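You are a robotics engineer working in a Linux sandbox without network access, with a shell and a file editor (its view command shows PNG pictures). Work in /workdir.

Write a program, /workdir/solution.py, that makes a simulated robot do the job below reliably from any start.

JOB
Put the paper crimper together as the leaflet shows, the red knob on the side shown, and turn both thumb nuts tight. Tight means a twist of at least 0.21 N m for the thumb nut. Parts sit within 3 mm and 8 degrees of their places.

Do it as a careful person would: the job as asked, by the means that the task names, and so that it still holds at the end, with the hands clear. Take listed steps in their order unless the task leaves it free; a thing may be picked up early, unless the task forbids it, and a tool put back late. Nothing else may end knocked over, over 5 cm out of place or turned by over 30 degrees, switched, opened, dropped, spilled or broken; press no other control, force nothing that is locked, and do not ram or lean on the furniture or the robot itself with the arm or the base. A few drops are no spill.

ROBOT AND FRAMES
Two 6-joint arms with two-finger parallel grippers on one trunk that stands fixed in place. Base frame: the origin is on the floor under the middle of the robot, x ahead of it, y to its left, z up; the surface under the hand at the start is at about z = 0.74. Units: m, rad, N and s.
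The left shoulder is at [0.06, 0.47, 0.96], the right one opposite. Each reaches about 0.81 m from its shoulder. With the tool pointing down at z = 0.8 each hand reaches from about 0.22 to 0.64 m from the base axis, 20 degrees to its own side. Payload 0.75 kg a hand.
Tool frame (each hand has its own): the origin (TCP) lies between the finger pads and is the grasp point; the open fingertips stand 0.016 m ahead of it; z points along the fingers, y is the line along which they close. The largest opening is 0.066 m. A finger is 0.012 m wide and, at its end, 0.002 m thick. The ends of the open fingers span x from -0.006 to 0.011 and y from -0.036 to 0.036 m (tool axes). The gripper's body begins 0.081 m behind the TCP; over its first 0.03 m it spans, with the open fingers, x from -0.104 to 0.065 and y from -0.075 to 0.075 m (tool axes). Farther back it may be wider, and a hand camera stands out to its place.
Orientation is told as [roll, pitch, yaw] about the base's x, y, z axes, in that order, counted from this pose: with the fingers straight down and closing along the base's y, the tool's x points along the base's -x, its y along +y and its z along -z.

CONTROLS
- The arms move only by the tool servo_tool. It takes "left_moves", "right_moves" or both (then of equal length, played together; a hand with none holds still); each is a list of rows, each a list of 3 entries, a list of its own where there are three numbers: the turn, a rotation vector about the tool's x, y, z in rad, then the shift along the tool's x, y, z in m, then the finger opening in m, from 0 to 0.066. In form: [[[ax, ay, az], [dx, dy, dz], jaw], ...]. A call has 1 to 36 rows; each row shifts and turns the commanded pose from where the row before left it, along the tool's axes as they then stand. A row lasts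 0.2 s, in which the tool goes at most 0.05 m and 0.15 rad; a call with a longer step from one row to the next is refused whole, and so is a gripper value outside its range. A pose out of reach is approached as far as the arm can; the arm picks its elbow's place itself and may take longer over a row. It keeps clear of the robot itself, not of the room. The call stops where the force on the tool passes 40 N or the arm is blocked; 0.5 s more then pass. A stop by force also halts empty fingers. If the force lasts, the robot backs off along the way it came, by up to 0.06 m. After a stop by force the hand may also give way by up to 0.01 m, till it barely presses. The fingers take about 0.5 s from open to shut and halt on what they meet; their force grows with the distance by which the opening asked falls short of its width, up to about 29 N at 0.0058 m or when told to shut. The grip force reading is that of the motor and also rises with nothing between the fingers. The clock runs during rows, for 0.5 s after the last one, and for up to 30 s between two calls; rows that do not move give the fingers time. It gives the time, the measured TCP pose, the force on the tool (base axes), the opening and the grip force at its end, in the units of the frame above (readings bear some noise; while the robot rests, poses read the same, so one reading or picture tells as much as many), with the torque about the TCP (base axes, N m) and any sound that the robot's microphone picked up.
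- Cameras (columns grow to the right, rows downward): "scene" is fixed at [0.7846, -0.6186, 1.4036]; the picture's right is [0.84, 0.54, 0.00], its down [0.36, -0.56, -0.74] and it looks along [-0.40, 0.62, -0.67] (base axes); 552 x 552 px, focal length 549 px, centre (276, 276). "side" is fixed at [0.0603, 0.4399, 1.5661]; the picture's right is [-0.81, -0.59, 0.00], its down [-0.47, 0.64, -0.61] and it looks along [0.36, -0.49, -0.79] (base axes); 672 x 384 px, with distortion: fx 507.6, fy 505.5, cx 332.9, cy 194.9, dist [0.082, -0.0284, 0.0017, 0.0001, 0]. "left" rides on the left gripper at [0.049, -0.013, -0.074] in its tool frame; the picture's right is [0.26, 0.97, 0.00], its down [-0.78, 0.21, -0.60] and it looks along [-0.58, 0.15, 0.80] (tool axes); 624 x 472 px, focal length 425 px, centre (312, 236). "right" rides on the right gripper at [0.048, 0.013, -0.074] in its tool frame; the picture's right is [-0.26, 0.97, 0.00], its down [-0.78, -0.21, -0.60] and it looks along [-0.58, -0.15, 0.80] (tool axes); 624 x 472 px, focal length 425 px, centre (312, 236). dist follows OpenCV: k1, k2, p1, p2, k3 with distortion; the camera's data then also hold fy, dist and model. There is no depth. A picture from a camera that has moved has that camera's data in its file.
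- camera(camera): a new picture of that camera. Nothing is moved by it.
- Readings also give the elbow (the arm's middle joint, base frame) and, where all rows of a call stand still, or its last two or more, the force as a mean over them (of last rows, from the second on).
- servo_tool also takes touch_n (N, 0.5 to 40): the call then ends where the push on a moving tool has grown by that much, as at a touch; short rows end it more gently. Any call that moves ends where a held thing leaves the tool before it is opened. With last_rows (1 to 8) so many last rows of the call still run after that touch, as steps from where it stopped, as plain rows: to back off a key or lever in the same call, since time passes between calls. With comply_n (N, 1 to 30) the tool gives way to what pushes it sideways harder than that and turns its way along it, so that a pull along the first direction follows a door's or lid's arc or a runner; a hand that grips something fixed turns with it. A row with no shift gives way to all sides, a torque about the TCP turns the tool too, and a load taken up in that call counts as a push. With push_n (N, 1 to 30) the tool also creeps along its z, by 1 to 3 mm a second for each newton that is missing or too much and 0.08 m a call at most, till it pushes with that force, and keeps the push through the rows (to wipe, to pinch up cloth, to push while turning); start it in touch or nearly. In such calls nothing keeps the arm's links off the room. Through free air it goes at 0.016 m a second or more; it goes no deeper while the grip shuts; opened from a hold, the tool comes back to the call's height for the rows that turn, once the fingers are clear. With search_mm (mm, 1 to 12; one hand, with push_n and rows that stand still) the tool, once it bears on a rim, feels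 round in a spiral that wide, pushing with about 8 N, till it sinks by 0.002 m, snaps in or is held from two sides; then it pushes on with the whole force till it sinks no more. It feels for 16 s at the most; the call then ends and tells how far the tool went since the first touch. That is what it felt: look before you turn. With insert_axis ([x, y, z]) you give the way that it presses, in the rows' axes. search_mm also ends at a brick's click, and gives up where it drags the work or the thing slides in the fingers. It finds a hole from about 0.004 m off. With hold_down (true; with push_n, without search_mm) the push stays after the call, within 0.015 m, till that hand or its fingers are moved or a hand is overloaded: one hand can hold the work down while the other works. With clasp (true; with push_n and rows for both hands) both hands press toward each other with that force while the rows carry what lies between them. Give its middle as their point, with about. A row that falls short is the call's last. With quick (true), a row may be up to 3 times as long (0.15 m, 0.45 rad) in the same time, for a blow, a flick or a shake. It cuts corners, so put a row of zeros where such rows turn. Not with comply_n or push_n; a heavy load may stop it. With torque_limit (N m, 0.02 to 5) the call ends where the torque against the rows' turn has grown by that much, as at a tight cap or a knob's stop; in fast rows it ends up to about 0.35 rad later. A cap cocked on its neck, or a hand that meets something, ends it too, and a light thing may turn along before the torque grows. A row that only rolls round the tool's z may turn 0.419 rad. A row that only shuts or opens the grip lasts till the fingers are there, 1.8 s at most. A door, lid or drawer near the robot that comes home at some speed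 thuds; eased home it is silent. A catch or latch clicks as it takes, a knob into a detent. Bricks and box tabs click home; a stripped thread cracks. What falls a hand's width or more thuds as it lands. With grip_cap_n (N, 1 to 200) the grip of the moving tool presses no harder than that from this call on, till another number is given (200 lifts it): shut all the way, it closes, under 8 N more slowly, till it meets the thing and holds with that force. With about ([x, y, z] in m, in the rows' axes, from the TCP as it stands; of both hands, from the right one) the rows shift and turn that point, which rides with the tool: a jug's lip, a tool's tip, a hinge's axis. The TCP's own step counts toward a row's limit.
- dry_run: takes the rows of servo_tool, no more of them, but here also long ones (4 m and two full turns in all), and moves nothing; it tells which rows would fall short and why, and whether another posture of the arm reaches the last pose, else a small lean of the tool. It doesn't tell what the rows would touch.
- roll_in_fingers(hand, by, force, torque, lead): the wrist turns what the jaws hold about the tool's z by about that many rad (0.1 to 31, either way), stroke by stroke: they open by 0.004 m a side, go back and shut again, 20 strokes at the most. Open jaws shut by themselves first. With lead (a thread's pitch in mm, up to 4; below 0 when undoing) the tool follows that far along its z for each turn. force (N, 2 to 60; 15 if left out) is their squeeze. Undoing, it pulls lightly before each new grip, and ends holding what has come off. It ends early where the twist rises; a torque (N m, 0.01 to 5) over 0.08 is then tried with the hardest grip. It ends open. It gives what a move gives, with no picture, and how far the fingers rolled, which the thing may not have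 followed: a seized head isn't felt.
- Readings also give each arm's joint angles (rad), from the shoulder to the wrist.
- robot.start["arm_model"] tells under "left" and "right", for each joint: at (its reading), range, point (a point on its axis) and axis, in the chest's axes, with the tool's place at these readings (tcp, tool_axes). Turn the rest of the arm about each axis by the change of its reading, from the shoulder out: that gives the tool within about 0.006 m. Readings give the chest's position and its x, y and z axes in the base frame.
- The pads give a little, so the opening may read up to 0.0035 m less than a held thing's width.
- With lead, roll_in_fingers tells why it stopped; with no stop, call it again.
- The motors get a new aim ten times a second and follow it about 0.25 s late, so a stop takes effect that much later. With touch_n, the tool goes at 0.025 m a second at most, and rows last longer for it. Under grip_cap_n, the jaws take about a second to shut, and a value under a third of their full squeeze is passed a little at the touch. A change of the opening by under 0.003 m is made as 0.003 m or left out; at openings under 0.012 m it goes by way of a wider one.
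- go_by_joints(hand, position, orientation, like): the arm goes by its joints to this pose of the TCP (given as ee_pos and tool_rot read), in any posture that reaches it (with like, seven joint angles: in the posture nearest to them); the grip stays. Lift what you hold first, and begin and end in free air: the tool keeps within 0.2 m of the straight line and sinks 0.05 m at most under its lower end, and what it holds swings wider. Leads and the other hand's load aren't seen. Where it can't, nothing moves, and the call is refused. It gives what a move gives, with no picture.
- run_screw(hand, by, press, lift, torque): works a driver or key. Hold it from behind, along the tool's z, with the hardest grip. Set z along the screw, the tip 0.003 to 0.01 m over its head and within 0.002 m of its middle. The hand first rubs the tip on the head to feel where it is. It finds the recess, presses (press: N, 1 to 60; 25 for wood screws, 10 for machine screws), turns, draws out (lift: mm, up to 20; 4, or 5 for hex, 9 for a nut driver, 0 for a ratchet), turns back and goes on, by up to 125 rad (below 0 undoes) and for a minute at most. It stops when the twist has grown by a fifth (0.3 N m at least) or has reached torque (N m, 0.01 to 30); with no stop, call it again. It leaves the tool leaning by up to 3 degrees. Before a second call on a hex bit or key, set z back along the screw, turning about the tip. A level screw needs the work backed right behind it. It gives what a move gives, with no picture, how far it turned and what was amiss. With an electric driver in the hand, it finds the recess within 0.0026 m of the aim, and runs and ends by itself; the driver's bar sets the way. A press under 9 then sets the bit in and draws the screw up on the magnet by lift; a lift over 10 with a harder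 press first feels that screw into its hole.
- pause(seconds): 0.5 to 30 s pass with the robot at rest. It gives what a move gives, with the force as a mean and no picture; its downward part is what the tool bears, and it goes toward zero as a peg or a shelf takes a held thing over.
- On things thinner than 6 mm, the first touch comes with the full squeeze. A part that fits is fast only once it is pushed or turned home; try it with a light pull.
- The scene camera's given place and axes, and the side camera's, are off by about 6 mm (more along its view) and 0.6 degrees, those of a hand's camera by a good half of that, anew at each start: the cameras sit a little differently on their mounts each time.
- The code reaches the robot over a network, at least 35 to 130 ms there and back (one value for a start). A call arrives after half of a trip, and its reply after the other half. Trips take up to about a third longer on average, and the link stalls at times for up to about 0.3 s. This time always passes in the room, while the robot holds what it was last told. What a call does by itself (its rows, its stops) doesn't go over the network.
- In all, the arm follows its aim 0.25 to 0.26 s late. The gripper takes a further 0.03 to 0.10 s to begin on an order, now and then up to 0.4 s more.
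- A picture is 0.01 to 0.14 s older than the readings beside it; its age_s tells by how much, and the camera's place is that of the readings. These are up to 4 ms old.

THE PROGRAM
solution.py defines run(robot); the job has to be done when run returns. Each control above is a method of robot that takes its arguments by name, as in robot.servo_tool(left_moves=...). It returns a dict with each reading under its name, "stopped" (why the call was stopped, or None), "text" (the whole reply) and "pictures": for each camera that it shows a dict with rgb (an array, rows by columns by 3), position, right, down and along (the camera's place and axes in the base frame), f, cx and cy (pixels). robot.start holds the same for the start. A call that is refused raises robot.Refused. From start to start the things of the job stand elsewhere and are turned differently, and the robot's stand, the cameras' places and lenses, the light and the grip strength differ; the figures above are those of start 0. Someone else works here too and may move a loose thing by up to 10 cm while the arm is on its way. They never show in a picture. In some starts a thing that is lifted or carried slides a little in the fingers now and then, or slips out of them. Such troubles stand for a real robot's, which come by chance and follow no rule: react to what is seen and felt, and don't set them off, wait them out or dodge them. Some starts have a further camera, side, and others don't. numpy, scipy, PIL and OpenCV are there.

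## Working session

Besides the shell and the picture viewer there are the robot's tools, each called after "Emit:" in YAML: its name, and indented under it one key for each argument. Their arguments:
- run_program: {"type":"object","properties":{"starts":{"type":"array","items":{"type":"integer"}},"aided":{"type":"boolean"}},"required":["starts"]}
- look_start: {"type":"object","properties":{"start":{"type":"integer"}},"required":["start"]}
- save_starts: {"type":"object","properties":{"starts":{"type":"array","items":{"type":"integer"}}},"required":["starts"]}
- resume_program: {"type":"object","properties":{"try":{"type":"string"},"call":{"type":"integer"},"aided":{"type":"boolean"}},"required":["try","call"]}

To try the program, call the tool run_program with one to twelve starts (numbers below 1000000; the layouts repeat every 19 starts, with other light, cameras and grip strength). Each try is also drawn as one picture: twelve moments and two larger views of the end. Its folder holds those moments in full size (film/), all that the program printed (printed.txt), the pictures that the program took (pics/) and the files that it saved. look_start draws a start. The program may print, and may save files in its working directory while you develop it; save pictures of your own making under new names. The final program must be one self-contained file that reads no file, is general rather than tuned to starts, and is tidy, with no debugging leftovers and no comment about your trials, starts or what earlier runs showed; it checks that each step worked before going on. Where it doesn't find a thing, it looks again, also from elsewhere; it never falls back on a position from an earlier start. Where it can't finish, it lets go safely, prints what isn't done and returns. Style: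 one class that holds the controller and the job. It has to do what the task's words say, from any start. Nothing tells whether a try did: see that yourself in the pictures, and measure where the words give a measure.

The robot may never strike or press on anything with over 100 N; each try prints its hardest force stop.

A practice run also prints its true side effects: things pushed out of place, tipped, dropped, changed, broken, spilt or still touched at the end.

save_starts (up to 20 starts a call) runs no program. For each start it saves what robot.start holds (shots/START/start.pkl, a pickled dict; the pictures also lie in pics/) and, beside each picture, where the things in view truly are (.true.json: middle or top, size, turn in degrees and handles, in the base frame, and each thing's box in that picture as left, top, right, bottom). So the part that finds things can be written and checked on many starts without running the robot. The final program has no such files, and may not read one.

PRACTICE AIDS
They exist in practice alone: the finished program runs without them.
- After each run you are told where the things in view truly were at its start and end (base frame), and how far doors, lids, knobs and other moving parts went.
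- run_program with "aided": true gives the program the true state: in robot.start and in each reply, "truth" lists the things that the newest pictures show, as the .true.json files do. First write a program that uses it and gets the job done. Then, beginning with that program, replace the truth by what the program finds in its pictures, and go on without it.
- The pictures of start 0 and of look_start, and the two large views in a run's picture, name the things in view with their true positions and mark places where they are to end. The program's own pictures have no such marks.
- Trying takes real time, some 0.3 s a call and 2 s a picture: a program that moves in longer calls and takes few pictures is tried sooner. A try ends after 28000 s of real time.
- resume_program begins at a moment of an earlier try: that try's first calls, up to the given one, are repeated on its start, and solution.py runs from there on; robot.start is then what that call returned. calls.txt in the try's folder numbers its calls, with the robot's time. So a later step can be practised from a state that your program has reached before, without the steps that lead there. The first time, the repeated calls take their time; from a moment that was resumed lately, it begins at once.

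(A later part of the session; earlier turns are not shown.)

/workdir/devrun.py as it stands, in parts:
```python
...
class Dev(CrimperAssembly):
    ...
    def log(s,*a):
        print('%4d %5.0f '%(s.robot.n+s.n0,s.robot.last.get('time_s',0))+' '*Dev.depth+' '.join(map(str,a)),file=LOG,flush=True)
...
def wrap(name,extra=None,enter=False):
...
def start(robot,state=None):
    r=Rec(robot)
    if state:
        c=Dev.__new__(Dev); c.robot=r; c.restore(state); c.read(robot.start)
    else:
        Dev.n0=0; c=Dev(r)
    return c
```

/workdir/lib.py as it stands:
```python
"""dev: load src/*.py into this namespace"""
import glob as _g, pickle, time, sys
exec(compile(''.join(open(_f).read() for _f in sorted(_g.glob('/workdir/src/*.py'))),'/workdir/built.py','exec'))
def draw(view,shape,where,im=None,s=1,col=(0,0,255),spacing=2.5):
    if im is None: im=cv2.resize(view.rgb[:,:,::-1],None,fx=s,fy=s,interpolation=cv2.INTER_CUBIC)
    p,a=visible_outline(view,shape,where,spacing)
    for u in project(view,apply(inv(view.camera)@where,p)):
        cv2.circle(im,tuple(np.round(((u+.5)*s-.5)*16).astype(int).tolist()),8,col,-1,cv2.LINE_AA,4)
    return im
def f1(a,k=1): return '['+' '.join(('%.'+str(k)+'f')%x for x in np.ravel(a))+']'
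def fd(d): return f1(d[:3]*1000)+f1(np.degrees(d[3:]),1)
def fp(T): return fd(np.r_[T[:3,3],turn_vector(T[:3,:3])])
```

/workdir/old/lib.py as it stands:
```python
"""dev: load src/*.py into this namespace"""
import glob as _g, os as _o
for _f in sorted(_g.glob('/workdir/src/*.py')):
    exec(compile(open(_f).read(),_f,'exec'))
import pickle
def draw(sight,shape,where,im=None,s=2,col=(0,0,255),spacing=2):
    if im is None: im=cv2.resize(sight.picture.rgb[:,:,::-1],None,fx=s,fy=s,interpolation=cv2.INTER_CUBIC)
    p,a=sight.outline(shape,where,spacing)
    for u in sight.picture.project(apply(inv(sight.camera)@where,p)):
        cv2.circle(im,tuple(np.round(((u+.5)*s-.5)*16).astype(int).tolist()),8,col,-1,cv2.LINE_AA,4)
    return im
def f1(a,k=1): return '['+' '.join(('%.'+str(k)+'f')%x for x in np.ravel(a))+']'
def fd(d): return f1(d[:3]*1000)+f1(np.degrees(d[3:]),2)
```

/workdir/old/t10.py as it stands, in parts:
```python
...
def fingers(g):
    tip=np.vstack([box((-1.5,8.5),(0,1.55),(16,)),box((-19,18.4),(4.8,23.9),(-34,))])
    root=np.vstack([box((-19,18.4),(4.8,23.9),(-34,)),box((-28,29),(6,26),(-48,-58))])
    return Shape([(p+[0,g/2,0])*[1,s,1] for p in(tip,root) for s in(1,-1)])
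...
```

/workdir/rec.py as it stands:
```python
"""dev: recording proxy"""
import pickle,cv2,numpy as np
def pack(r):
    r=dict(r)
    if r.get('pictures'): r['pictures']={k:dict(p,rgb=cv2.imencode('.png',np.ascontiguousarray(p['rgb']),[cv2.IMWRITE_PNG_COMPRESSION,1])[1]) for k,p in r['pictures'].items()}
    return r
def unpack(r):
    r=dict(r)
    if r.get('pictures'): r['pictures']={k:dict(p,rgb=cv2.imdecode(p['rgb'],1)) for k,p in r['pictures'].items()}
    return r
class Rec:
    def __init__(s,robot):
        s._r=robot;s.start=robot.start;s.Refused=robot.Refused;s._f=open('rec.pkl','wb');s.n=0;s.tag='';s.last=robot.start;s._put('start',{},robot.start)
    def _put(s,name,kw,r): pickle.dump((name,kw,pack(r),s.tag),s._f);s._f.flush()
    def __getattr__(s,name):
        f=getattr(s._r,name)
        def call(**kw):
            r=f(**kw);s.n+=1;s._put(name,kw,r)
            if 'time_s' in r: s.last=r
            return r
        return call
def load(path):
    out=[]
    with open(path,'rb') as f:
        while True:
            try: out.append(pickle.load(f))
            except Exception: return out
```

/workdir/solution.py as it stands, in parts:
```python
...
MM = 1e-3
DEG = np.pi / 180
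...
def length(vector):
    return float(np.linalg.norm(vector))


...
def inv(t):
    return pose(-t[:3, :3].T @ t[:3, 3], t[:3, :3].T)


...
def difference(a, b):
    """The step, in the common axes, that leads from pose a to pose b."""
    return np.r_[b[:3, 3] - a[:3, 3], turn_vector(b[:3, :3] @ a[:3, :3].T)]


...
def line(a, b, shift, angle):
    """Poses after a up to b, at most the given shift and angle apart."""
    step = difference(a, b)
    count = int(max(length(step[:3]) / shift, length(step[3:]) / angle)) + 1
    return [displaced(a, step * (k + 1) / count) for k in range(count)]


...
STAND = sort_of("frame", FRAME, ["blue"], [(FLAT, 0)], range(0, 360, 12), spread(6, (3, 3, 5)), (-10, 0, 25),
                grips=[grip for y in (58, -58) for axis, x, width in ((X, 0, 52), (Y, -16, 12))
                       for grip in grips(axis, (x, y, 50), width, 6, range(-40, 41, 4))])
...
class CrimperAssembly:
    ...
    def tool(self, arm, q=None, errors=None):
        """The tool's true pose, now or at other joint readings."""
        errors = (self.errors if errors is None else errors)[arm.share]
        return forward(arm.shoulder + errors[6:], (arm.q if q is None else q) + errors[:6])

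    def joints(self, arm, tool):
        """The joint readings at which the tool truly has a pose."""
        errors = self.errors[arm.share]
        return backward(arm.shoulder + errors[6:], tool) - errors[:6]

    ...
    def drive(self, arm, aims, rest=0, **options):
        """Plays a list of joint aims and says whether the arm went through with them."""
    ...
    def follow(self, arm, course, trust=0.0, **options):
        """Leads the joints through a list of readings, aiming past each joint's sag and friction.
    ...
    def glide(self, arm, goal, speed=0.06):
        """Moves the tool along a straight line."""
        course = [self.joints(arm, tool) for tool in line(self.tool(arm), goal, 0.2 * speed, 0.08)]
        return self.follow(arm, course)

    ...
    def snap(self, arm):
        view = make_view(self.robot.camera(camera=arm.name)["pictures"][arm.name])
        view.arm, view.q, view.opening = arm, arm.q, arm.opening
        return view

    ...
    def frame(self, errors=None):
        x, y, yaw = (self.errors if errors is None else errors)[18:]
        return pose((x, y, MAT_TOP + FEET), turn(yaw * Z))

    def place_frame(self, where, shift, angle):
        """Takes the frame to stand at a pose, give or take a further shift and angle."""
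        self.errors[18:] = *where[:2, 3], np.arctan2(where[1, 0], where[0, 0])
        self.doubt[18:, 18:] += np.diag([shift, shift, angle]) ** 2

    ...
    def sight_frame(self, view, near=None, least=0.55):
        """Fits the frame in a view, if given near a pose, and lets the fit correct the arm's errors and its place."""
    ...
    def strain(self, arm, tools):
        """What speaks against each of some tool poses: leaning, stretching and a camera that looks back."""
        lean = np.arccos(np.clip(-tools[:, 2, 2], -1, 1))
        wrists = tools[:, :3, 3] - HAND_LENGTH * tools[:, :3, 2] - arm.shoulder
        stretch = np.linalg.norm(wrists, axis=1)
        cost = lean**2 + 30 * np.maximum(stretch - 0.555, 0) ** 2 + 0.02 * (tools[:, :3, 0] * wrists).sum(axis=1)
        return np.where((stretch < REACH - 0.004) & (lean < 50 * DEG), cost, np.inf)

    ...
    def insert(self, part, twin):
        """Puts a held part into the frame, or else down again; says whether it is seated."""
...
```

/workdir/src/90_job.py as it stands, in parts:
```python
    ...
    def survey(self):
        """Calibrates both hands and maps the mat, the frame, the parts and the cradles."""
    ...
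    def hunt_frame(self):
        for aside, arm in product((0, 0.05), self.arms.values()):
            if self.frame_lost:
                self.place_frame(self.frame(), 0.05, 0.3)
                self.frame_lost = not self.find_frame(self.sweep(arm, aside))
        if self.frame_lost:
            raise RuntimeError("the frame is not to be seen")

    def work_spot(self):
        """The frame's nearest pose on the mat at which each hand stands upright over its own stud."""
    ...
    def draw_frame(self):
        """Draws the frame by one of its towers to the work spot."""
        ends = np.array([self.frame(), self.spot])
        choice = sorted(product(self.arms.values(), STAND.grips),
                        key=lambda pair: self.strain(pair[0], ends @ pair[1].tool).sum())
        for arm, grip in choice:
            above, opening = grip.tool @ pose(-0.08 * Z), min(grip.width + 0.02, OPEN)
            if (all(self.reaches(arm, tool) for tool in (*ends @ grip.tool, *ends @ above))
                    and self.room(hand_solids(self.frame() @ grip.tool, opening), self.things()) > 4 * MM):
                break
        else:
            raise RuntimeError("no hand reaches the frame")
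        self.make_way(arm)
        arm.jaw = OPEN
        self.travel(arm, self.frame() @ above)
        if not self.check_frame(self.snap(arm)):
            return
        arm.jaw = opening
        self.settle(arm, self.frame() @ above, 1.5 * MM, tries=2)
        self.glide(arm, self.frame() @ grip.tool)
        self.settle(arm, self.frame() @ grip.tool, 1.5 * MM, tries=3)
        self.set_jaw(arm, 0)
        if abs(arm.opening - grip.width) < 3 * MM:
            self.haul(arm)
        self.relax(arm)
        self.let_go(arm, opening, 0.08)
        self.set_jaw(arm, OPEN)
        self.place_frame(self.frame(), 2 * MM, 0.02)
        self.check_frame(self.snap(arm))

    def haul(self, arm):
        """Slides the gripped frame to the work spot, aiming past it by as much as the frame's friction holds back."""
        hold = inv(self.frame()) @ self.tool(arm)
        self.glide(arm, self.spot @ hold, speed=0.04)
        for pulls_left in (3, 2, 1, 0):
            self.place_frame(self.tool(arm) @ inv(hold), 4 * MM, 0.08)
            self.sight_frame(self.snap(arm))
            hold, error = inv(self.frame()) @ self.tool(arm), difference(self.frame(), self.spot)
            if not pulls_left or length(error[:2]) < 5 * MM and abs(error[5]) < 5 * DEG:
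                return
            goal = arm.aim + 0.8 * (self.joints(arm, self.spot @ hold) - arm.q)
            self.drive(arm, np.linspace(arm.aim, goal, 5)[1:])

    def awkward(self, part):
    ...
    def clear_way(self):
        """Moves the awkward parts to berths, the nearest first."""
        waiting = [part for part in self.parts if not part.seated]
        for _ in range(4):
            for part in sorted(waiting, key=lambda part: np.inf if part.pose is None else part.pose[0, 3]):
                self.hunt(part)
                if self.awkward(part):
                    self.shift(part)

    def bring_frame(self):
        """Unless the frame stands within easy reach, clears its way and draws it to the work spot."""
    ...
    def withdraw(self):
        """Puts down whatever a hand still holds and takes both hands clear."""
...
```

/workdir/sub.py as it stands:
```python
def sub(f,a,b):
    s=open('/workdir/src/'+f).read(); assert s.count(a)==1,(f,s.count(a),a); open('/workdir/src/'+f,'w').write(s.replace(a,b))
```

View /workdir/runs/043_start104/film.png

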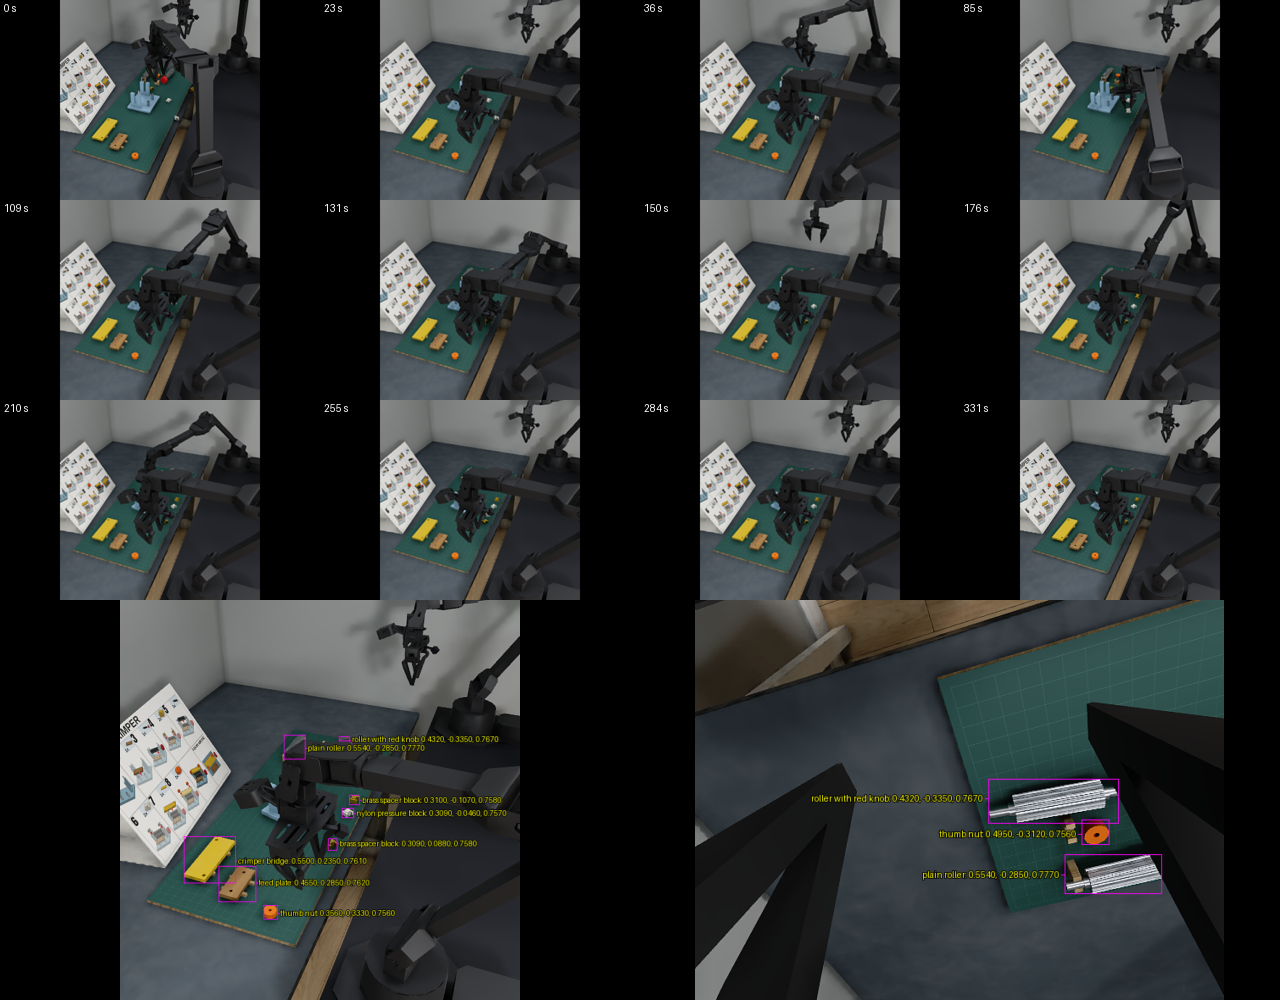

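```bash
cd /workdir && cp final.py bak/final_043.py && cp -r src bak/src_043; ls runs/043_start104; ls runs/043_start104/pics | tail -40 | tr '\n' ' '; tail -75 runs/043_start104/calls.txt | cut -c1-170; cat devrun.py; cat full.py
```

```text
calls.txt
film
film.png
pics
printed.txt
solution.py
175_left.json 175_left.png 177_left.json 177_left.png 179_left.json 179_left.png 181_left.json 181_left.png 186_right.json 186_right.png 192_right.json 192_right.png 195_right.json 195_right.png 197_right.json 197_right.png 199_right.json 199_right.png 204_right.json 204_right.png 210_left.json 210_left.png 212_left.json 212_left.png 214_left.json 214_left.png 216_left.json 216_left.png 218_left.json 218_left.png 220_left.json 220_left.png 225_right.json 225_right.png 229_right.json 229_right.png 231_right.json 231_right.png 237_right.json 237_right.png 136 218.6 s servo_tool
137 218.7 s camera
138 220.1 s servo_tool
139 221.5 s servo_tool
140 223.1 s servo_tool
141 223.9 s servo_tool
142 223.9 s camera
143 225.9 s go_by_joints
144 230.0 s servo_tool
145 230.8 s go_by_joints
146 232.0 s servo_tool
147 232.1 s camera
148 234.2 s servo_tool
149 234.2 s camera
150 236.7 s servo_tool
151 236.8 s camera
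152 239.2 s servo_tool
153 239.2 s camera
154 240.9 s servo_tool
155 241.0 s camera
156 244.2 s servo_tool
157 244.3 s camera
158 255.2 s servo_tool
159 256.1 s go_by_joints
160 260.2 s servo_tool
161 260.3 s camera
162 261.2 s servo_tool
163 262.0 s servo_tool
164 264.0 s servo_tool
165 265.5 s servo_tool
166 266.9 s servo_tool
167 266.9 s camera
168 268.7 s servo_tool
169 268.8 s camera
170 270.9 s servo_tool
171 270.9 s camera
172 272.9 s servo_tool
173 272.9 s camera
174 274.3 s servo_tool
175 275.3 s servo_tool
176 276.8 s servo_tool
177 277.6 s servo_tool
178 277.7 s camera
179 279.5 s go_by_joints
180 283.6 s servo_tool
181 284.5 s go_by_joints
182 285.7 s servo_tool
183 285.7 s camera
184 287.7 s servo_tool
185 287.8 s camera
186 290.2 s servo_tool
187 290.2 s camera
188 292.6 s servo_tool
189 292.7 s camera
190 294.3 s servo_tool
191 294.4 s camera
192 297.6 s servo_tool
193 297.6 s camera
194 307.7 s servo_tool
195 308.6 s go_by_joints
196 312.7 s servo_tool
197 312.8 s camera
198 314.9 s servo_tool
199 316.4 s servo_tool
200 317.8 s servo_tool
201 317.9 s camera
202 320.2 s servo_tool
203 320.3 s camera
204 321.6 s servo_tool
205 322.9 s servo_tool
206 324.9 s servo_tool
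207 325.7 s servo_tool
208 325.8 s camera
209 330.4 s servo_tool
210 331.3 s go_by_joints
"""dev: logging + checkpoints around the controller"""
import sys,os; sys.path.insert(0,'/workdir')
import lib
from lib import *
from rec import Rec,load,unpack
SORTS={s.name:s for s in (KNOB_ROLLER,PLAIN_ROLLER,BRIDGE,FEED_PLATE,NUT,BRASS,NYLON)}
LOG=open('log.txt','w')
class Dev(CrimperAssembly):
    depth=0
    def log(s,*a):
        print('%4d %5.0f '%(s.robot.n+s.n0,s.robot.last.get('time_s',0))+' '*Dev.depth+' '.join(map(str,a)),file=LOG,flush=True)
    def save(s,name):
        d={k:v for k,v in s.__dict__.items() if k not in('robot',)}
        class P(pickle.Pickler):
            def persistent_id(_,o):
                if isinstance(o,Record) and getattr(o,'name',None) in SORTS and hasattr(o,'lies'): return o.name
        with open('state_%d.pkl'%(s.robot.n+s.n0),'wb') as f: P(f).dump(d)
        s.log('CHECKPOINT',name)
    def restore(s,path):
        class U(pickle.Unpickler):
            def persistent_load(_,k): return SORTS[k]
        s.__dict__.update(U(open(path,'rb')).load()); s.n0=int(path.split('_')[-1][:-4])
        for a in s.arms.values():
            if not hasattr(a,'view'): a.view=make_view(unpack(load(os.path.dirname(path)+'/rec.pkl')[0][2])['pictures'][a.name])
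        for p in s.parts: p.__dict__.setdefault('studied',0)
    def read(s,r):
        if r.get('stopped') or 'out of reach' in r.get('text','') or 'sound' in r.get('text','').lower():
            s.log('!!',r.get('stopped'),[l for l in r['text'].split('\n') if not l.startswith(('left_','right_','time_s','chest'))])
        return super().read(r)
def brief(x):
    if isinstance(x,Record):
        if hasattr(x,'match'): return 'm%.2f n%d %s'%(x.match,x.count,fd(x.twist))+(' f%.2f s%.2f'%(x.fill,x.shown) if hasattr(x,'fill') else '')
        if hasattr(x,'grip'): return 'plan c%.2f lean %.0f>%.0f at %s'%(x.cost,np.degrees(np.arccos(-x.tool[2,2])),np.degrees(np.arccos(-(x.end@x.grip.tool)[2,2])),f1(x.start[:3,3]*1000,0))
        if hasattr(x,'sort'): return x.sort.name.split()[0]+'.'+x.arm.name[0]
        if hasattr(x,'shoulder'): return x.name[0]
        return ''
    if isinstance(x,np.ndarray) and x.shape==(4,4): return f1(x[:3,3]*1000,0)
    if isinstance(x,(bool,np.bool_,type(None),str,int)): return str(x)
    if isinstance(x,float): return '%.4f'%x
    return ''
def wrap(name,extra=None,enter=False):
    f=getattr(CrimperAssembly,name,None)
    if f is None: return
    def g(s,*a,**k):
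        if enter: s.log('>'+name,*[brief(x) for x in a])
        Dev.depth+=1
        try: r=f(s,*a,**k)
        finally: Dev.depth-=1
        s.log(name,*[brief(x) for x in a],'->',brief(r),extra(s,*a) if extra else '')
        return r
    setattr(Dev,name,g)
err=lambda s,a,g,*_:fd(difference(s.tool(a),g))
for n in('travel','glide','settle','wiggle'): wrap(n,err)
for n in('plan','sight_frame','line_up','lower','let_go','close_in','hover','find_frame','wrench'): wrap(n)
wrap('check_seat'); wrap('orbit',lambda s,a,*_:'jaw %.1f T %.2f z %.1f'%(a.opening*1000,a.twist,(s.tool(a)[2,3]-MAT_TOP)*1000))
wrap('sight_nut',lambda s,p:'z %.1f frame %s'%(p.seat[2,3]*1000,f1(s.errors[18:]*[1000,1000,57.3])))
wrap('relocate',lambda s,p,*_:fp(p.pose) if p.pose is not None else '')
wrap('inspect',lambda s,a,*_:fp(a.held.pose) if a.held else '')
wrap('set_jaw',lambda s,a,*_:'%.1f'%(a.opening*1000))
wrap('sweep'); wrap('study')
for n in('take','put_down','insert'): wrap(n,enter=True)
def check(name):
    f=getattr(Dev,name)
    def g(s,*a):
        s.save(name); return f(s,*a)
    setattr(Dev,name,g)
for n in('draw_frame','install','shift','tighten'): wrap(n,lambda s,*_:f1(s.errors[18:]*[1000,1000,57.3]),enter=True); check(n)
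def rf(*a):
    r=_fit(*a); FITS.append(r); return r
FITS=[]
def tell(name):
    f=getattr(Dev,name)
    def g(s,*a,**k):
        FITS.clear(); r=f(s,*a,**k)
        if FITS: s.log('  fit',*[brief(x) for x in FITS[:2]])
        return r
    setattr(Dev,name,g)
for n in('check_seat','inspect'): tell(n)
_fit=lib.rated_fit; lib.rated_fit=rf
def start(robot,state=None):
    r=Rec(robot)
    if state:
        c=Dev.__new__(Dev); c.robot=r; c.restore(state); c.read(robot.start)
    else:
        Dev.n0=0; c=Dev(r)
    return c
import sys; sys.path.insert(0,'/workdir')
from devrun import *
def run(robot):
    start(robot).run()
```

```bash
cd /workdir && ./build dev && cat lg
```

```text
1554 lines
#!/bin/bash
# lg start [from-pattern]: log of the newest run of that start
d=$(ls -d /workdir/runs/*_start$1 | tail -1); echo $d
sed -n "/${2:-CHECKPOINT survey}/,\$p" $d/log.txt | cut -c1-${W:-130}
```

Emit:
run_program:
  starts: [104]

```text
start 104: the program ran to its end; ended at 292 s after 195 calls; force stops 0; side effects: none; picture: runs/044_start104/film.png
truly, at the start (base frame, m): roller with red knob middle [0.432, -0.336, 0.767], turned 87.0 degrees; plain roller middle [0.554, -0.285, 0.777], turned -90.0 degrees; brass spacer block middle [0.262, -0.244, 0.75], turned 153.0 degrees; nylon pressure block middle [0.269, 0.033, 0.75], turned -158.0 degrees; brass spacer block middle [0.478, -0.159, 0.758], turned -116.0 degrees; nylon pressure block middle [0.351, -0.088, 0.757], turned 80.0 degrees; crimper bridge middle [0.55, 0.235, 0.761], turned -90.0 degrees; feed plate middle [0.455, 0.285, 0.762], turned -90.0 degrees; thumb nut middle [0.356, 0.333, 0.756], turned -47.0 degrees; thumb nut middle [0.495, -0.312, 0.756], turned -174.0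 degrees; crimper frame middle [0.468, -0.025, 0.808], turned -90.0 degrees; crimper project board middle [0.45, -0.025, 0.759], turned -90.0 degrees
truly, at the end (base frame, m): roller with red knob middle [0.432, -0.335, 0.767], turned 87.0 degrees; plain roller middle [0.554, -0.285, 0.777], turned -90.0 degrees; brass spacer block middle [0.311, -0.108, 0.758], turned -90.0 degrees; nylon pressure block middle [0.315, 0.029, 0.757], turned 120.0 degrees; brass spacer block middle [0.311, 0.088, 0.758], turned -105.0 degrees; nylon pressure block middle [0.309, -0.047, 0.757], turned 60.0 degrees; crimper bridge middle [0.55, 0.235, 0.761], turned -90.0 degrees; feed plate middle [0.455, 0.285, 0.762], turned -90.0 degrees; thumb nut middle [0.356, 0.333, 0.756], turned -47.0 degrees; thumb nut middle [0.495, -0.312, 0.756], turned -174.0 degrees
Stopped: the frame does not come within reach
Not done: feed plate not in place, knob roller not in place, brass block not in place, brass block not in place, plain roller not in place, nylon block not in place, nylon block not in place, bridge not in place, thumb nut not in place, thumb nut not in place, left thumb nut not tight, right thumb nut not tight
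```

```bash
cd /workdir && W=200 ./lg 104 "CHECKPOINT draw_frame" | head -90; head -30 runs/044_start104/log.txt | cut -c1-150
```

```text
/workdir/runs/044_start104
 109   183  CHECKPOINT draw_frame
 109   183  >draw_frame
 110   190   travel r [472 -80 890] -> True [0.9 -1.0 -1.0][-0.2 -0.2 -0.3]
 111   190   sight_frame  -> m0.88 n514 [0.5 1.0 1.2][0.1 -0.1 0.0] 
 111   190   settle r [472 -79 890] 0.0015 -> True [1.1 -0.2 0.1][-0.2 -0.3 -0.3]
 112   192   glide r [472 -79 810] -> True [0.3 -0.3 0.0][0.0 0.0 0.0]
 112   192   settle r [472 -79 810] 0.0015 -> True [0.3 -0.3 0.0][0.0 0.0 0.0]
 113   194   set_jaw r 0 -> True 11.9
 114   196   glide r [422 -73 807] -> True [-13.1 10.6 -0.4][0.5 0.6 2.1]
 115   196   sight_frame  -> m0.83 n379 [9.3 -2.8 -0.2][-0.1 0.0 -8.8] 
 117   197   sight_frame  -> m0.67 n428 [11.2 -3.1 0.2][-0.0 -0.0 -9.5] 
 119   199   sight_frame  -> m0.58 n530 [11.8 -2.1 0.8][0.1 -0.0 -8.8] 
 121   201   sight_frame  -> None 
 123   203    set_jaw r 0.0320 -> True 31.8
 124   204    glide r [417 -72 894] -> True [0.2 -0.2 -2.3][-0.2 0.1 0.0]
 124   204   let_go r 0.0320 0.0800 -> None 
 125   205   set_jaw r 0.0660 -> True 65.8
 126   205   sight_frame  -> m0.89 n690 [10.2 -5.3 -0.6][-0.0 0.0 -9.6] 
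 126   205  draw_frame -> None [449.6 -19.7 -12.2]
 126   205  CHECKPOINT draw_frame
 126   205  >draw_frame
 127   209   travel r [438 -73 890] -> True [-0.9 1.3 -1.0][-0.0 -0.0 0.0]
 128   209   sight_frame  -> m0.86 n1020 [0.2 -1.2 -0.5][-0.1 0.1 0.0] 
 128   209   settle r [438 -73 890] 0.0015 -> True [-0.7 0.3 -1.4][-0.2 0.1 0.1]
 129   211   glide r [438 -73 810] -> True [-1.1 0.6 -0.9][-0.2 0.2 0.3]
 129   211   settle r [438 -73 810] 0.0015 -> True [-1.1 0.6 -0.9][-0.2 0.2 0.3]
 130   212   set_jaw r 0 -> True 51.9
 131   213   glide r [435 -70 810] -> True [-3.3 3.0 0.5][0.2 0.1 3.1]
 132   213   sight_frame  -> m0.83 n1336 [8.2 -0.5 -0.0][-0.1 0.0 -7.8] 
 134   215   sight_frame  -> m0.84 n1344 [9.8 -2.7 -0.2][-0.0 0.0 -9.3] 
 136   217   sight_frame  -> None 
 138   219    set_jaw r 0.0660 -> True 65.7
 139   221    glide r [432 -68 887] -> True [-0.1 -0.4 -1.9][-0.3 0.3 -0.0]
 139   221   let_go r 0.0660 0.0800 -> None 
 140   222   set_jaw r 0.0660 -> True 65.7
 141   222   sight_frame  -> None 
 141   222   sight_frame  -> None 
 141   222  draw_frame -> None [432.9 -15.6 1.2]
 142   226   travel r [240 -420 1000] -> True [-1.3 -0.2 -1.2][-0.1 0.1 -0.1]
 144   228   glide l [240 340 980] -> True [0.0 -0.1 -0.8][-0.2 -0.2 0.2]
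 146   230   glide l [240 100 980] -> True [-2.1 -2.3 -1.3][-0.3 0.0 0.0]
 148   233   glide l [360 170 950] -> True [0.4 0.8 -0.3][-0.1 -0.0 -0.2]
 150   235   glide l [420 400 970] -> True [-2.1 1.6 -0.9][0.0 -0.0 -0.0]
 152   237   glide l [450 240 960] -> True [-1.1 -0.7 0.3][0.2 0.0 -0.0]
 154   240   travel l [341 104 960] -> True [0.7 -0.8 0.4][0.0 0.0 0.0]
 155   240  sweep l 0 ->  
 155   240   sight_frame  -> None 
 155   240   sight_frame  -> m0.87 n547 [19.7 -6.6 0.5][-0.0 -0.0 -13.8] 
 155   240   sight_frame  -> m0.83 n736 [-1.3 -2.1 0.3][-0.1 -0.0 -0.0] 
 155   240   sight_frame  -> m0.86 n542 [0.3 -0.2 0.2][-0.0 -0.0 0.0] 
 155   240   sight_frame  -> m0.87 n354 [-0.8 -0.4 -0.2][0.0 0.0 -0.0] 
 155   240   sight_frame  -> m0.83 n401 [-0.3 0.7 -1.5][0.1 0.0 0.0] 
 155   240   sight_frame  -> m0.90 n289 [0.6 0.4 0.8][0.0 -0.1 0.0] 
 155   240   sight_frame  -> None 
 155   240  find_frame  -> True 
 155   240  CHECKPOINT draw_frame
 155   240  >draw_frame
 156   245   travel l [240 420 1000] -> True [-0.9 1.6 -0.9][0.0 -0.1 0.1]
 158   250   travel r [441 -74 890] -> True [-0.0 0.1 -2.3][0.1 -0.1 0.0]
 159   250   sight_frame  -> m0.87 n1022 [-2.4 0.4 0.4][-0.0 0.0 0.1] 
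 160   251   settle r [441 -74 890] 0.0015 -> True [-0.6 -0.1 0.2][0.2 -0.1 -0.1]
 161   253   glide r [441 -74 810] -> True [0.4 -0.5 -1.0][0.1 0.0 0.1]
 161   253   settle r [441 -74 810] 0.0015 -> True [0.4 -0.5 -1.0][0.1 0.0 0.1]
 162   255   set_jaw r 0 -> True 51.9
 163   256   glide r [435 -69 810] -> True [-6.2 3.8 0.1][-0.0 0.2 2.9]
 164   256   sight_frame  -> m0.87 n1211 [5.1 0.6 -0.4][-0.0 0.0 -5.2] 
 166   258   sight_frame  -> m0.83 n1262 [5.1 2.0 0.1][0.0 -0.1 -5.6] 
 168   260   sight_frame  -> m0.64 n1270 [6.8 -0.3 0.4][0.0 -0.1 -6.9] 
 170   262   sight_frame  -> None 
 172   264    set_jaw r 0.0660 -> True 65.7
 173   266    glide r [423 -68 891] -> True [-1.7 0.3 -1.9][-0.3 0.0 0.1]
 173   266   let_go r 0.0660 0.0800 -> None 
 174   267   set_jaw r 0.0660 -> True 65.7
 175   267   sight_frame  -> None 
 175   267   sight_frame  -> m0.87 n1017 [24.0 -5.1 -0.4][-0.0 0.1 -15.9] 
 175   267  draw_frame -> None [446.5 -16.8 -13.1]
 175   267  CHECKPOINT draw_frame
 175   267  >draw_frame
 176   270   travel r [434 -70 890] -> True [-1.1 1.7 -1.0][-0.1 0.3 0.0]
 177   270   sight_frame  -> m0.78 n1012 [-0.5 -3.4 -0.3][-0.2 0.1 0.0] 
 178   271   settle r [434 -69 890] 0.0015 -> True [-0.6 -0.7 0.8][-0.1 -0.1 0.3]
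 179   273   glide r [434 -69 810] -> True [0.4 0.8 -1.9][0.1 -0.2 0.3]
 179   273   settle r [434 -69 810] 0.0015 -> True [0.4 0.8 -1.9][0.1 -0.2 0.3]
 180   275   set_jaw r 0 -> True 51.9
 181   276   glide r [435 -70 811] -> True [-0.6 0.6 0.3][-0.1 0.1 2.8]
 182   276   sight_frame  -> m0.84 n1254 [6.7 -1.1 0.3][0.2 0.0 -6.5] 
 184   278   sight_frame  -> m0.84 n1345 [6.8 -1.0 -0.1][-0.0 0.0 -6.4] 
 186   280   sight_frame  -> m0.83 n1362 [7.7 -1.9 0.1][0.0 0.0 -7.3] 
 188   282   sight_frame  -> m0.84 n1254 [13.7 -3.1 -0.1][-0.0 -0.0 -9.2] 
   3     5  glide l [240 340 980] -> True [0.2 -0.5 0.8][-0.3 -0.4 -0.1]
   5     7  glide l [240 100 980] -> True [0.5 -0.7 -1.1][0.1 -0.1 0.2]
   7    10  glide l [360 170 950] -> True [-0.1 0.3 -0.8][0.0 0.0 -0.0]
   9    12  glide l [420 400 970] -> True [-0.2 0.6 0.4][-0.1 -0.0 -0.2]
  11    14  glide l [450 240 960] -> True [0.7 0.8 -0.9][-0.0 0.0 -0.0]
  12    14 sweep l ->  
  12    14  sight_frame  -> None 
  12    14  sight_frame  -> None 
  12    14  sight_frame  -> None 
  12    14  sight_frame  -> m0.90 n310 [-0.9 0.1 3.6][0.1 -0.6 -0.1] 
  12    14  sight_frame  -> m0.86 n620 [4.8 -19.1 2.1][-0.9 0.8 -0.2] 
  12    14  sight_frame  -> m0.83 n545 [-2.2 0.9 -0.6][0.0 0.1 -0.0] 
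  12    14  sight_frame  -> m0.88 n307 [-0.5 1.4 -0.6][0.1 0.0 0.0] 
  12    14  sight_frame  -> m0.83 n351 [-0.1 0.3 -0.9][0.1 0.0 -0.0] 
  12    14  sight_frame  -> None 
  12    14 find_frame  -> True 
  13    23  travel l [240 420 1000] -> True [-1.3 -0.1 0.5][0.1 0.0 0.0]
  15    25  glide r [240 -340 980] -> True [0.6 0.9 0.2][-0.0 -0.1 0.3]
  17    27  glide r [240 -100 980] -> True [1.5 1.1 1.9][-0.1 0.0 0.0]
  19    29  glide r [360 -170 950] -> True [-0.5 0.6 0.5][-0.0 0.0 0.3]
  21    32  glide r [420 -400 970] -> True [1.6 -0.3 1.1][0.1 0.1 0.2]
  23    34  glide r [450 -240 960] -> True [0.1 -0.4 -0.0][-0.2 -0.0 0.2]
  25    37  travel r [392 -123 960] -> True [-0.8 -1.9 0.3][-0.2 0.2 -0.3]
  26    37 sweep r ->  
  26    37  sight_frame  -> m0.90 n780 [-0.1 -20.2 -1.7][-3.0 -2.7 -0.6] 
  26    37  sight_frame  -> m0.90 n780 [0.2 0.5 0.6][0.0 -0.1 0.0] 
  26    37  sight_frame  -> m0.91 n696 [-0.2 -0.2 0.4][0.0 -0.1 -0.0] 
  26    37  sight_frame  -> m0.87 n719 [-0.3 -0.6 -0.5][-0.1 0.0 -0.0] 
  26    37  sight_frame  -> m0.89 n422 [0.5 1.3 0.7][0.1 -0.1 -0.0] 
  26    37  sight_frame  -> m0.84 n501 [-0.3 -0.1 -0.9][-0.0 0.0 -0.0] 
```

```bash
cd /workdir && for d in runs/040_* runs/037_* runs/039_start23 runs/036_*; do echo $d; grep -A14 '>draw_frame' $d/log.txt | awk '/set_jaw . 0 /{p=1} p{print} /set_jaw . 0.0/{p=0}' | cut -c1-110; grep 'draw_frame ->' $d/log.txt; done 2>/dev/null | head -150
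```

```text
runs/040_start30
  82   142   set_jaw l 0 -> True 11.8
  83   144   glide l [421 43 808] -> True [-15.7 -14.5 -0.8][-0.7 0.7 -2.6]
  84   144   sight_frame  -> m0.75 n586 [0.4 -0.2 0.4][0.0 0.0 1.1] 
  86   146   sight_frame  -> m0.57 n591 [1.8 0.3 0.6][0.0 -0.0 0.8] 
  88   148    set_jaw l 0.0320 -> True 31.8
  91   151  draw_frame -> None [432.1 -17.7 1.8]
runs/040_start31
 109   170   set_jaw l 0 -> True 11.9
 110   174   glide l [403 64 809] -> True [-13.7 -14.5 -0.3][-0.7 0.5 -1.8]
 111   174   sight_frame  -> m0.78 n677 [6.9 2.3 -0.2][-0.0 0.0 6.5] 
 113   175   sight_frame  -> m0.78 n497 [8.7 2.3 0.4][-0.0 -0.0 7.6] 
 115   177   sight_frame  -> m0.66 n499 [6.7 1.7 0.4][-0.0 -0.0 5.4] 
 117   179   sight_frame  -> m0.81 n551 [12.3 3.0 -0.7][0.0 0.0 10.0] 
 119   181    set_jaw l 0.0320 -> True 32.3
 122   183  draw_frame -> None [421.8 -0.1 10.0]
runs/040_start33
  72   132   set_jaw l 0 -> True 11.8
  73   136   glide l [414 43 809] -> True [-13.7 -10.0 -0.6][-0.4 0.8 -2.5]
  74   136   sight_frame  -> m0.81 n678 [5.8 1.2 0.0][-0.1 -0.0 5.3] 
  76   137   sight_frame  -> m0.78 n705 [5.7 1.4 0.0][0.0 0.0 4.6] 
  78   139   sight_frame  -> m0.75 n587 [5.4 2.0 0.0][0.0 0.0 4.8] 
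  80   141   sight_frame  -> m0.76 n538 [7.0 1.9 -0.3][0.0 0.0 6.0] 
  82   143    set_jaw l 0.0320 -> True 32.3
 180   292   set_jaw r 0 -> True 51.7
 181   293   glide r [435 -76 811] -> True [-3.0 1.8 0.2][-0.3 0.2 -0.7]
 182   293   sight_frame  -> m0.74 n668 [-0.6 0.7 -0.1][-0.0 0.1 0.3] 
 184   295    set_jaw r 0.0660 -> True 65.7
  85   146  draw_frame -> None [441.8 -11.9 6.9]
 187   298  draw_frame -> None [436.9 -16.5 1.0]
runs/040_start34
  87   144   set_jaw r 0 -> True 11.9
  88   146   glide r [422 -73 808] -> True [-13.3 10.2 -0.0][0.2 0.9 2.1]
  89   146   sight_frame  -> m0.76 n598 [4.1 -0.8 -0.7][-0.1 0.1 -4.1] 
  91   147   sight_frame  -> m0.71 n636 [5.7 -1.4 0.1][-0.0 0.0 -5.1] 
  93   149   sight_frame  -> m0.55 n642 [0.6 0.1 0.3][0.0 -0.0 -0.5] 
  95   151   sight_frame  -> None 
  97   153    set_jaw r 0.0320 -> True 31.9
 100   155  draw_frame -> None [440.0 -16.4 -5.9]
runs/040_start35
  97   158   set_jaw l 0 -> True 11.9
  98   161   glide l [407 58 809] -> True [-13.0 -12.9 0.6][-0.2 0.4 -1.8]
  99   161   sight_frame  -> m0.65 n453 [0.8 0.2 -1.7][0.1 0.1 0.8] 
 101   163   sight_frame  -> m0.68 n458 [0.6 -0.2 -0.1][0.0 0.0 0.6] 
 103   165    set_jaw l 0.0320 -> True 31.9
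 106   167  draw_frame -> None [423.4 -0.1 1.8]
runs/040_start39
  80   146   set_jaw r 0 -> True 11.8
  81   151   glide r [422 -73 809] -> True [-10.6 7.4 0.2][-0.2 0.3 2.0]
  82   151   sight_frame  -> m0.89 n531 [1.4 -0.3 -0.5][-0.1 -0.0 -1.2] 
  84   152   sight_frame  -> m0.90 n517 [0.8 -0.1 0.2][-0.0 -0.0 -0.7] 
  86   154   sight_frame  -> m0.90 n514 [0.7 -0.2 0.1][-0.0 0.0 -0.3] 
  88   156    set_jaw r 0.0320 -> True 31.9
  91   159  draw_frame -> None [446.4 -16.3 -0.3]
runs/040_start48
 111   188   set_jaw r 0 -> True 11.9
 112   193   glide r [431 -73 811] -> True [-10.6 7.2 0.0][-0.1 0.3 2.1]
 113   193   sight_frame  -> m0.79 n329 [3.5 -0.9 -0.2][-0.1 0.0 -2.4] 
 115   194   sight_frame  -> m0.80 n342 [3.1 -0.8 0.1][-0.0 0.0 -3.0] 
 117   196   sight_frame  -> m0.75 n338 [4.0 -0.7 -0.0][-0.0 0.0 -3.2] 
 119   198   sight_frame  -> m0.81 n358 [2.5 -0.9 0.1][-0.0 0.0 -2.4] 
 121   200    set_jaw r 0.0320 -> True 32.5
 124   203  draw_frame -> None [447.0 -15.9 -3.0]
runs/037_start20
  85   152   set_jaw r 0 -> True 11.8
  86   157   glide r [423 -73 808] -> True [-10.1 8.2 0.1][-0.1 0.2 1.5]
  87   157   sight_frame  -> m0.83 n673 [0.8 0.2 0.2][-0.1 0.1 -0.7] 
  89   158   sight_frame  -> m0.83 n669 [0.4 -0.2 -0.0][-0.0 0.0 -0.5] 
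  91   160    set_jaw r 0.0320 -> True 31.9
  94   163  draw_frame -> None [448.6 -17.8 -1.3]
runs/037_start27
 110   192   set_jaw l 0 -> True 11.8
 111   196   glide l [414 43 806] -> True [-14.6 -11.3 0.1][-0.3 0.7 -2.7]
 112   196   sight_frame  -> m0.77 n696 [1.7 0.4 -0.8][0.0 0.0 1.6] 
 114   198   sight_frame  -> m0.76 n693 [2.6 0.7 0.0][0.0 -0.0 2.3] 
 116   200   sight_frame  -> m0.76 n706 [2.6 1.0 -0.1][0.0 0.0 2.5] 
 118   203    set_jaw l 0.0320 -> True 32.5
 121   205  draw_frame -> None [439.0 -12.3 3.4]
runs/037_start29
 103   188   set_jaw r 0 -> True 11.9
 104   192   glide r [423 -73 812] -> True [-10.0 7.7 -0.2][-0.2 0.5 1.6]
 105   192   sight_frame  -> m0.77 n516 [1.0 -0.2 -0.3][-0.0 -0.0 -1.0] 
 107   194   sight_frame  -> m0.79 n527 [0.1 0.0 -0.1][-0.1 -0.0 -0.2] 
 109   196   sight_frame  -> m0.82 n538 [0.4 -0.1 0.1][-0.0 -0.1 -0.3] 
 111   198   sight_frame  -> m0.84 n544 [0.3 -0.1 -0.1][-0.0 -0.0 -0.1] 
 113   200    set_jaw r 0.0320 -> True 31.8
 116   202  draw_frame -> None [440.5 -16.7 -0.5]
runs/037_start32
 104   176   set_jaw l 0 -> True 11.7
 105   179   glide l [422 43 808] -> True [-17.5 -12.9 -0.5][-0.6 0.8 -2.5]
 106   179   sight_frame  -> m0.76 n409 [6.3 1.6 0.1][0.0 0.0 6.1] 
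 108   181   sight_frame  -> m0.78 n426 [2.8 1.2 -0.2][0.1 0.0 1.6] 
 110   183    set_jaw l 0.0320 -> True 31.8
 113   185  draw_frame -> None [433.7 -17.4 2.3]
runs/037_start36
  84   154   set_jaw l 0 -> True 11.8
  85   158   glide l [423 43 809] -> True [-5.8 -5.5 -1.4][-0.3 0.5 -1.2]
  86   158   sight_frame  -> m0.56 n653 [7.7 1.1 0.4][0.0 -0.0 6.6] 
  88   160   sight_frame  -> m0.74 n431 [2.6 1.9 -0.9][0.1 0.1 2.9] 
  90   162   sight_frame  -> m0.79 n443 [4.3 1.2 -0.8][0.1 0.0 4.0] 
  92   164   sight_frame  -> m0.76 n437 [3.2 1.0 0.1][-0.0 -0.0 2.6] 
  94   166    set_jaw l 0.0320 -> True 31.6
  97   169  draw_frame -> None [439.5 -14.6 3.5]
runs/037_start37
 101   168   set_jaw l 0 -> True 11.8
 102   171   glide l [397 68 808] -> True [-7.5 -6.3 -2.0][-0.5 0.8 -1.6]
 103   171   sight_frame  -> m0.70 n630 [3.0 0.8 0.8][0.0 -0.0 3.5] 
 105   173   sight_frame  -> m0.71 n650 [2.2 0.7 0.3][0.1 -0.0 2.0] 
 107   174   sight_frame  -> m0.65 n643 [-0.9 -0.0 0.4][-0.0 -0.0 -0.8] 
 109   177    set_jaw l 0.0320 -> True 31.6
 112   179  draw_frame -> None [411.4 7.9 1.4]
runs/039_start23
  81   161   set_jaw l 0 -> True 11.8
  82   165   glide l [407 58 810] -> True [-15.3 -16.2 -0.5][-0.9 0.7 -2.3]
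  83   165   sight_frame  -> m0.76 n660 [5.8 1.4 -0.2][0.1 0.0 5.6] 
  85   167   sight_frame  -> m0.58 n655 [-0.4 -1.2 0.6][-0.0 -0.0 -0.8] 
  87   170    set_jaw l 0.0320 -> True 31.5
  95   181   set_jaw l 0 -> True 11.8
  96   182   glide l [408 58 811] -> True [-1.5 -0.9 0.1][-0.0 0.1 -2.1]
  97   182   sight_frame  -> m0.56 n424 [4.7 0.6 -0.0][-0.0 -0.0 4.4] 
  99   185   sight_frame  -> m0.79 n443 [9.3 3.2 -0.6][0.0 0.0 8.4] 
 101   187   sight_frame  -> m0.83 n426 [5.9 2.4 -0.1][-0.0 -0.0 5.5] 
 103   189   sight_frame  -> m0.82 n601 [8.9 0.7 0.2][-0.0 -0.0 6.7] 
 105   192    set_jaw l 0.0320 -> True 32.3
 114   212   set_jaw r 0 -> True 11.8
 115   214   glide r [407 -58 809] -> True [-5.9 2.8 -0.4][-0.1 0.3 0.5]
 116   214   sight_frame  -> m0.86 n430 [-0.1 -0.0 0.0][-0.1 0.0 -0.1] 
 118   216   sight_frame  -> m0.87 n440 [0.0 0.0 0.0][-0.0 -0.0 -0.4] 
 120   218   sight_frame  -> m0.88 n455 [0.9 -0.3 0.1][-0.0 -0.0 -0.8] 
 122   220   sight_frame  -> m0.87 n528 [1.6 -0.4 -0.0][-0.0 -0.0 -1.4] 
 124   223    set_jaw r 0.0320 -> True 32.1
  90   173  draw_frame -> None [432.1 4.3 10.0]
 108   196  draw_frame -> None [433.9 4.4 6.4]
 127   226  draw_frame -> None [424.4 -3.9 -2.4]
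runs/036_start6
```

```bash
cd /workdir && cat > t4.py <<'E'
from lib import *
from rec import load,unpack
import sys
R=load(sys.argv[1]+'/rec.pkl')
for n in range(int(sys.argv[2]),int(sys.argv[3])):
    name,kw,r=R[n][:3]
    if name=='camera': continue
    s=sys.argv[4]
    print(n,name,np.round(np.array(r[s+'_ee_pos'])*1000),np.round(np.degrees(r[s+'_tool_rot'])),r[s+'_opening'],r[s+'_grasp_force'],r[s+'_wrist_force'],r[s+'_wrist_torque'])
E
./py t4.py runs/044_start104 111 142 right
```

```text
112 servo_tool [474. -80. 810.] [-3. -3.  1.] 0.0321 0.1 [-2.1, -2.2, 1.0] [-0.04, 0.08, 0.0]
113 servo_tool [474. -81. 807.] [-3. -3.  1.] 0.0119 22.2 [5.6, 6.0, 9.8] [-0.24, 0.35, 0.0]
114 servo_tool [438. -85. 808.] [-3. -4. -1.] 0.0139 22.2 [15.8, 5.7, -4.0] [-0.15, 0.02, -0.25]
116 servo_tool [426. -78. 808.] [-4. -3.  7.] 0.0164 21.7 [11.8, -0.3, -0.8] [0.58, 0.0, -0.47]
118 servo_tool [422. -76. 809.] [-4. -3. 17.] 0.0181 21.9 [9.4, -1.7, -1.9] [0.26, -0.2, -0.55]
120 servo_tool [422. -74. 812.] [-4. -2. 26.] 0.019 22.3 [10.3, -0.8, 0.3] [0.26, -0.12, -0.56]
122 servo_tool [421. -74. 812.] [-4. -2. 26.] 0.0189 22.2 [-3.0, -3.3, -4.8] [0.15, 0.03, -0.15]
123 servo_tool [422. -73. 815.] [-4. -2. 26.] 0.0318 0.1 [-5.1, -4.9, -0.6] [0.1, -0.18, 0.05]
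124 servo_tool [421. -74. 897.] [-4. -3. 25.] 0.0318 0.0 [-0.7, -0.6, -3.1] [0.07, -0.11, 0.04]
125 servo_tool [421. -73. 899.] [-4. -3. 25.] 0.0658 0.1 [1.9, 2.0, -1.9] [0.08, -0.01, 0.03]
127 servo_tool [443. -76. 891.] [-4.  2. 78.] 0.0658 0.0 [1.8, 2.6, 2.9] [-0.17, 0.1, 0.02]
129 servo_tool [443. -76. 811.] [-4.  2. 79.] 0.0658 0.0 [2.2, 1.9, 2.5] [-0.12, 0.13, 0.02]
130 servo_tool [442. -76. 810.] [-3.  2. 79.] 0.0519 22.2 [3.3, 1.6, 7.1] [-0.21, 0.42, 0.04]
131 servo_tool [442. -75. 810.] [-3.  3. 88.] 0.0529 22.3 [-3.6, -7.5, 1.9] [0.0, 0.08, -0.64]
133 servo_tool [442. -73. 809.] [-3.  3. 97.] 0.0531 22.1 [5.0, 2.6, 4.8] [-0.14, 0.23, -0.45]
135 servo_tool [436. -71. 806.] [ -2.   4. 109.] 0.0447 22.3 [7.3, 1.7, 4.1] [-0.33, 0.85, 0.21]
137 servo_tool [436. -71. 806.] [ -2.   4. 109.] 0.0447 21.9 [4.5, 4.5, 0.5] [-0.22, 0.71, 0.04]
138 servo_tool [436. -71. 806.] [ -2.   4. 109.] 0.0657 0.0 [3.7, 4.1, -0.8] [-0.11, 0.15, -0.02]
139 servo_tool [436. -71. 888.] [ -2.   4. 109.] 0.0657 0.0 [1.8, 2.0, -3.6] [0.18, -0.08, 0.02]
140 servo_tool [436. -71. 890.] [ -3.   4. 109.] 0.0657 0.1 [3.9, 3.9, -2.8] [0.12, -0.1, -0.01]
```

```bash
cd /workdir && cat > e.py <<'E'
from sub import sub
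sub('90_job.py','''        """Draws the frame by one of its towers to the work spot."""
        ends = np.array([self.frame(), self.spot])
        choice = sorted(product(self.arms.values(), STAND.grips),
                        key=lambda pair: self.strain(pair[0], ends @ pair[1].tool).sum())
        for arm, grip in choice:
''','''        """Draws the frame toward the work spot by one of its towers, for choice by the one that has farther to go."""
        def cost(pair):
            tools = ends @ pair[1].tool
            return self.strain(pair[0], tools).sum() - 30 * length((tools[1] - tools[0])[:3, 3])

        ends = np.array([self.frame(), self.spot])
        for arm, grip in sorted(product(self.arms.values(), STAND.grips), key=cost):
''')
sub('90_job.py','''        """Slides the gripped frame to the work spot, aiming past it by as much as the frame's friction holds back."""
        hold = inv(self.frame()) @ self.tool(arm)
        self.glide(arm, self.spot @ hold, speed=0.04)
        for pulls_left in (3, 2, 1, 0):
            self.place_frame(self.tool(arm) @ inv(hold), 4 * MM, 0.08)
            self.sight_frame(self.snap(arm))
            hold, error = inv(self.frame()) @ self.tool(arm), difference(self.frame(), self.spot)
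            if not pulls_left or length(error[:2]) < 5 * MM and abs(error[5]) < 5 * DEG:
                return
            goal = arm.aim + 0.8 * (self.joints(arm, self.spot @ hold) - arm.q)
            self.drive(arm, np.linspace(arm.aim, goal, 5)[1:])
''','''        """Slides the gripped frame stage by stage to the work spot, or until it has turned between the fingers."""
        hold = inv(self.frame()) @ self.tool(arm)
        for _ in range(7):
            way, carried = line(self.tool(arm), self.spot @ hold, 8 * MM, 0.06), inv(self.tool(arm)) @ self.frame()
            self.follow(arm, [self.joints(arm, tool) for tool in way[:5]], trust=0.06)
            self.place_frame(self.tool(arm) @ carried, 4 * MM, 0.08)
            self.sight_frame(self.snap(arm))
            if len(way) == 1 or abs(difference(self.frame() @ hold, self.tool(arm))[5]) > 10 * DEG:
                return
''')
sub('90_job.py','''        for _ in range(4):
            self.hunt_frame()
''','''        for _ in range(7):
            self.hunt_frame()
''')
E
./py e.py; ./build; cat > half.py <<'E'
import sys; sys.path.insert(0,'/workdir')
from devrun import *
def run(robot):
    c=start(robot)
    c.survey(); c.spot=c.work_spot(); c.log('spot',f1(c.spot[:3,3]*1000)); c.clear_way(); c.bring_frame(); c.withdraw()
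    for a in c.arms.values(): robot.camera(camera='scene')
E
cat >> devrun.py <<'E'
wrap('haul',lambda s,a:'jaw %.1f grip %.0f frame %s'%(a.opening*1000,s.robot.last[a.name+'_grasp_force'] if a.name+'_grasp_force' in s.robot.last else -1,f1(s.errors[18:]*[1000,1000,57.3])))
E
cp half.py solution.py; cat lib.py | head -30
```

```text
1554 lines
"""dev: load src/*.py into this namespace"""
import glob as _g, pickle, time, sys
exec(compile(''.join(open(_f).read() for _f in sorted(_g.glob('/workdir/src/*.py'))),'/workdir/built.py','exec'))
def draw(view,shape,where,im=None,s=1,col=(0,0,255),spacing=2.5):
    if im is None: im=cv2.resize(view.rgb[:,:,::-1],None,fx=s,fy=s,interpolation=cv2.INTER_CUBIC)
    p,a=visible_outline(view,shape,where,spacing)
    for u in project(view,apply(inv(view.camera)@where,p)):
        cv2.circle(im,tuple(np.round(((u+.5)*s-.5)*16).astype(int).tolist()),8,col,-1,cv2.LINE_AA,4)
    return im
def f1(a,k=1): return '['+' '.join(('%.'+str(k)+'f')%x for x in np.ravel(a))+']'
def fd(d): return f1(d[:3]*1000)+f1(np.degrees(d[3:]),1)
def fp(T): return fd(np.r_[T[:3,3],turn_vector(T[:3,:3])])
```

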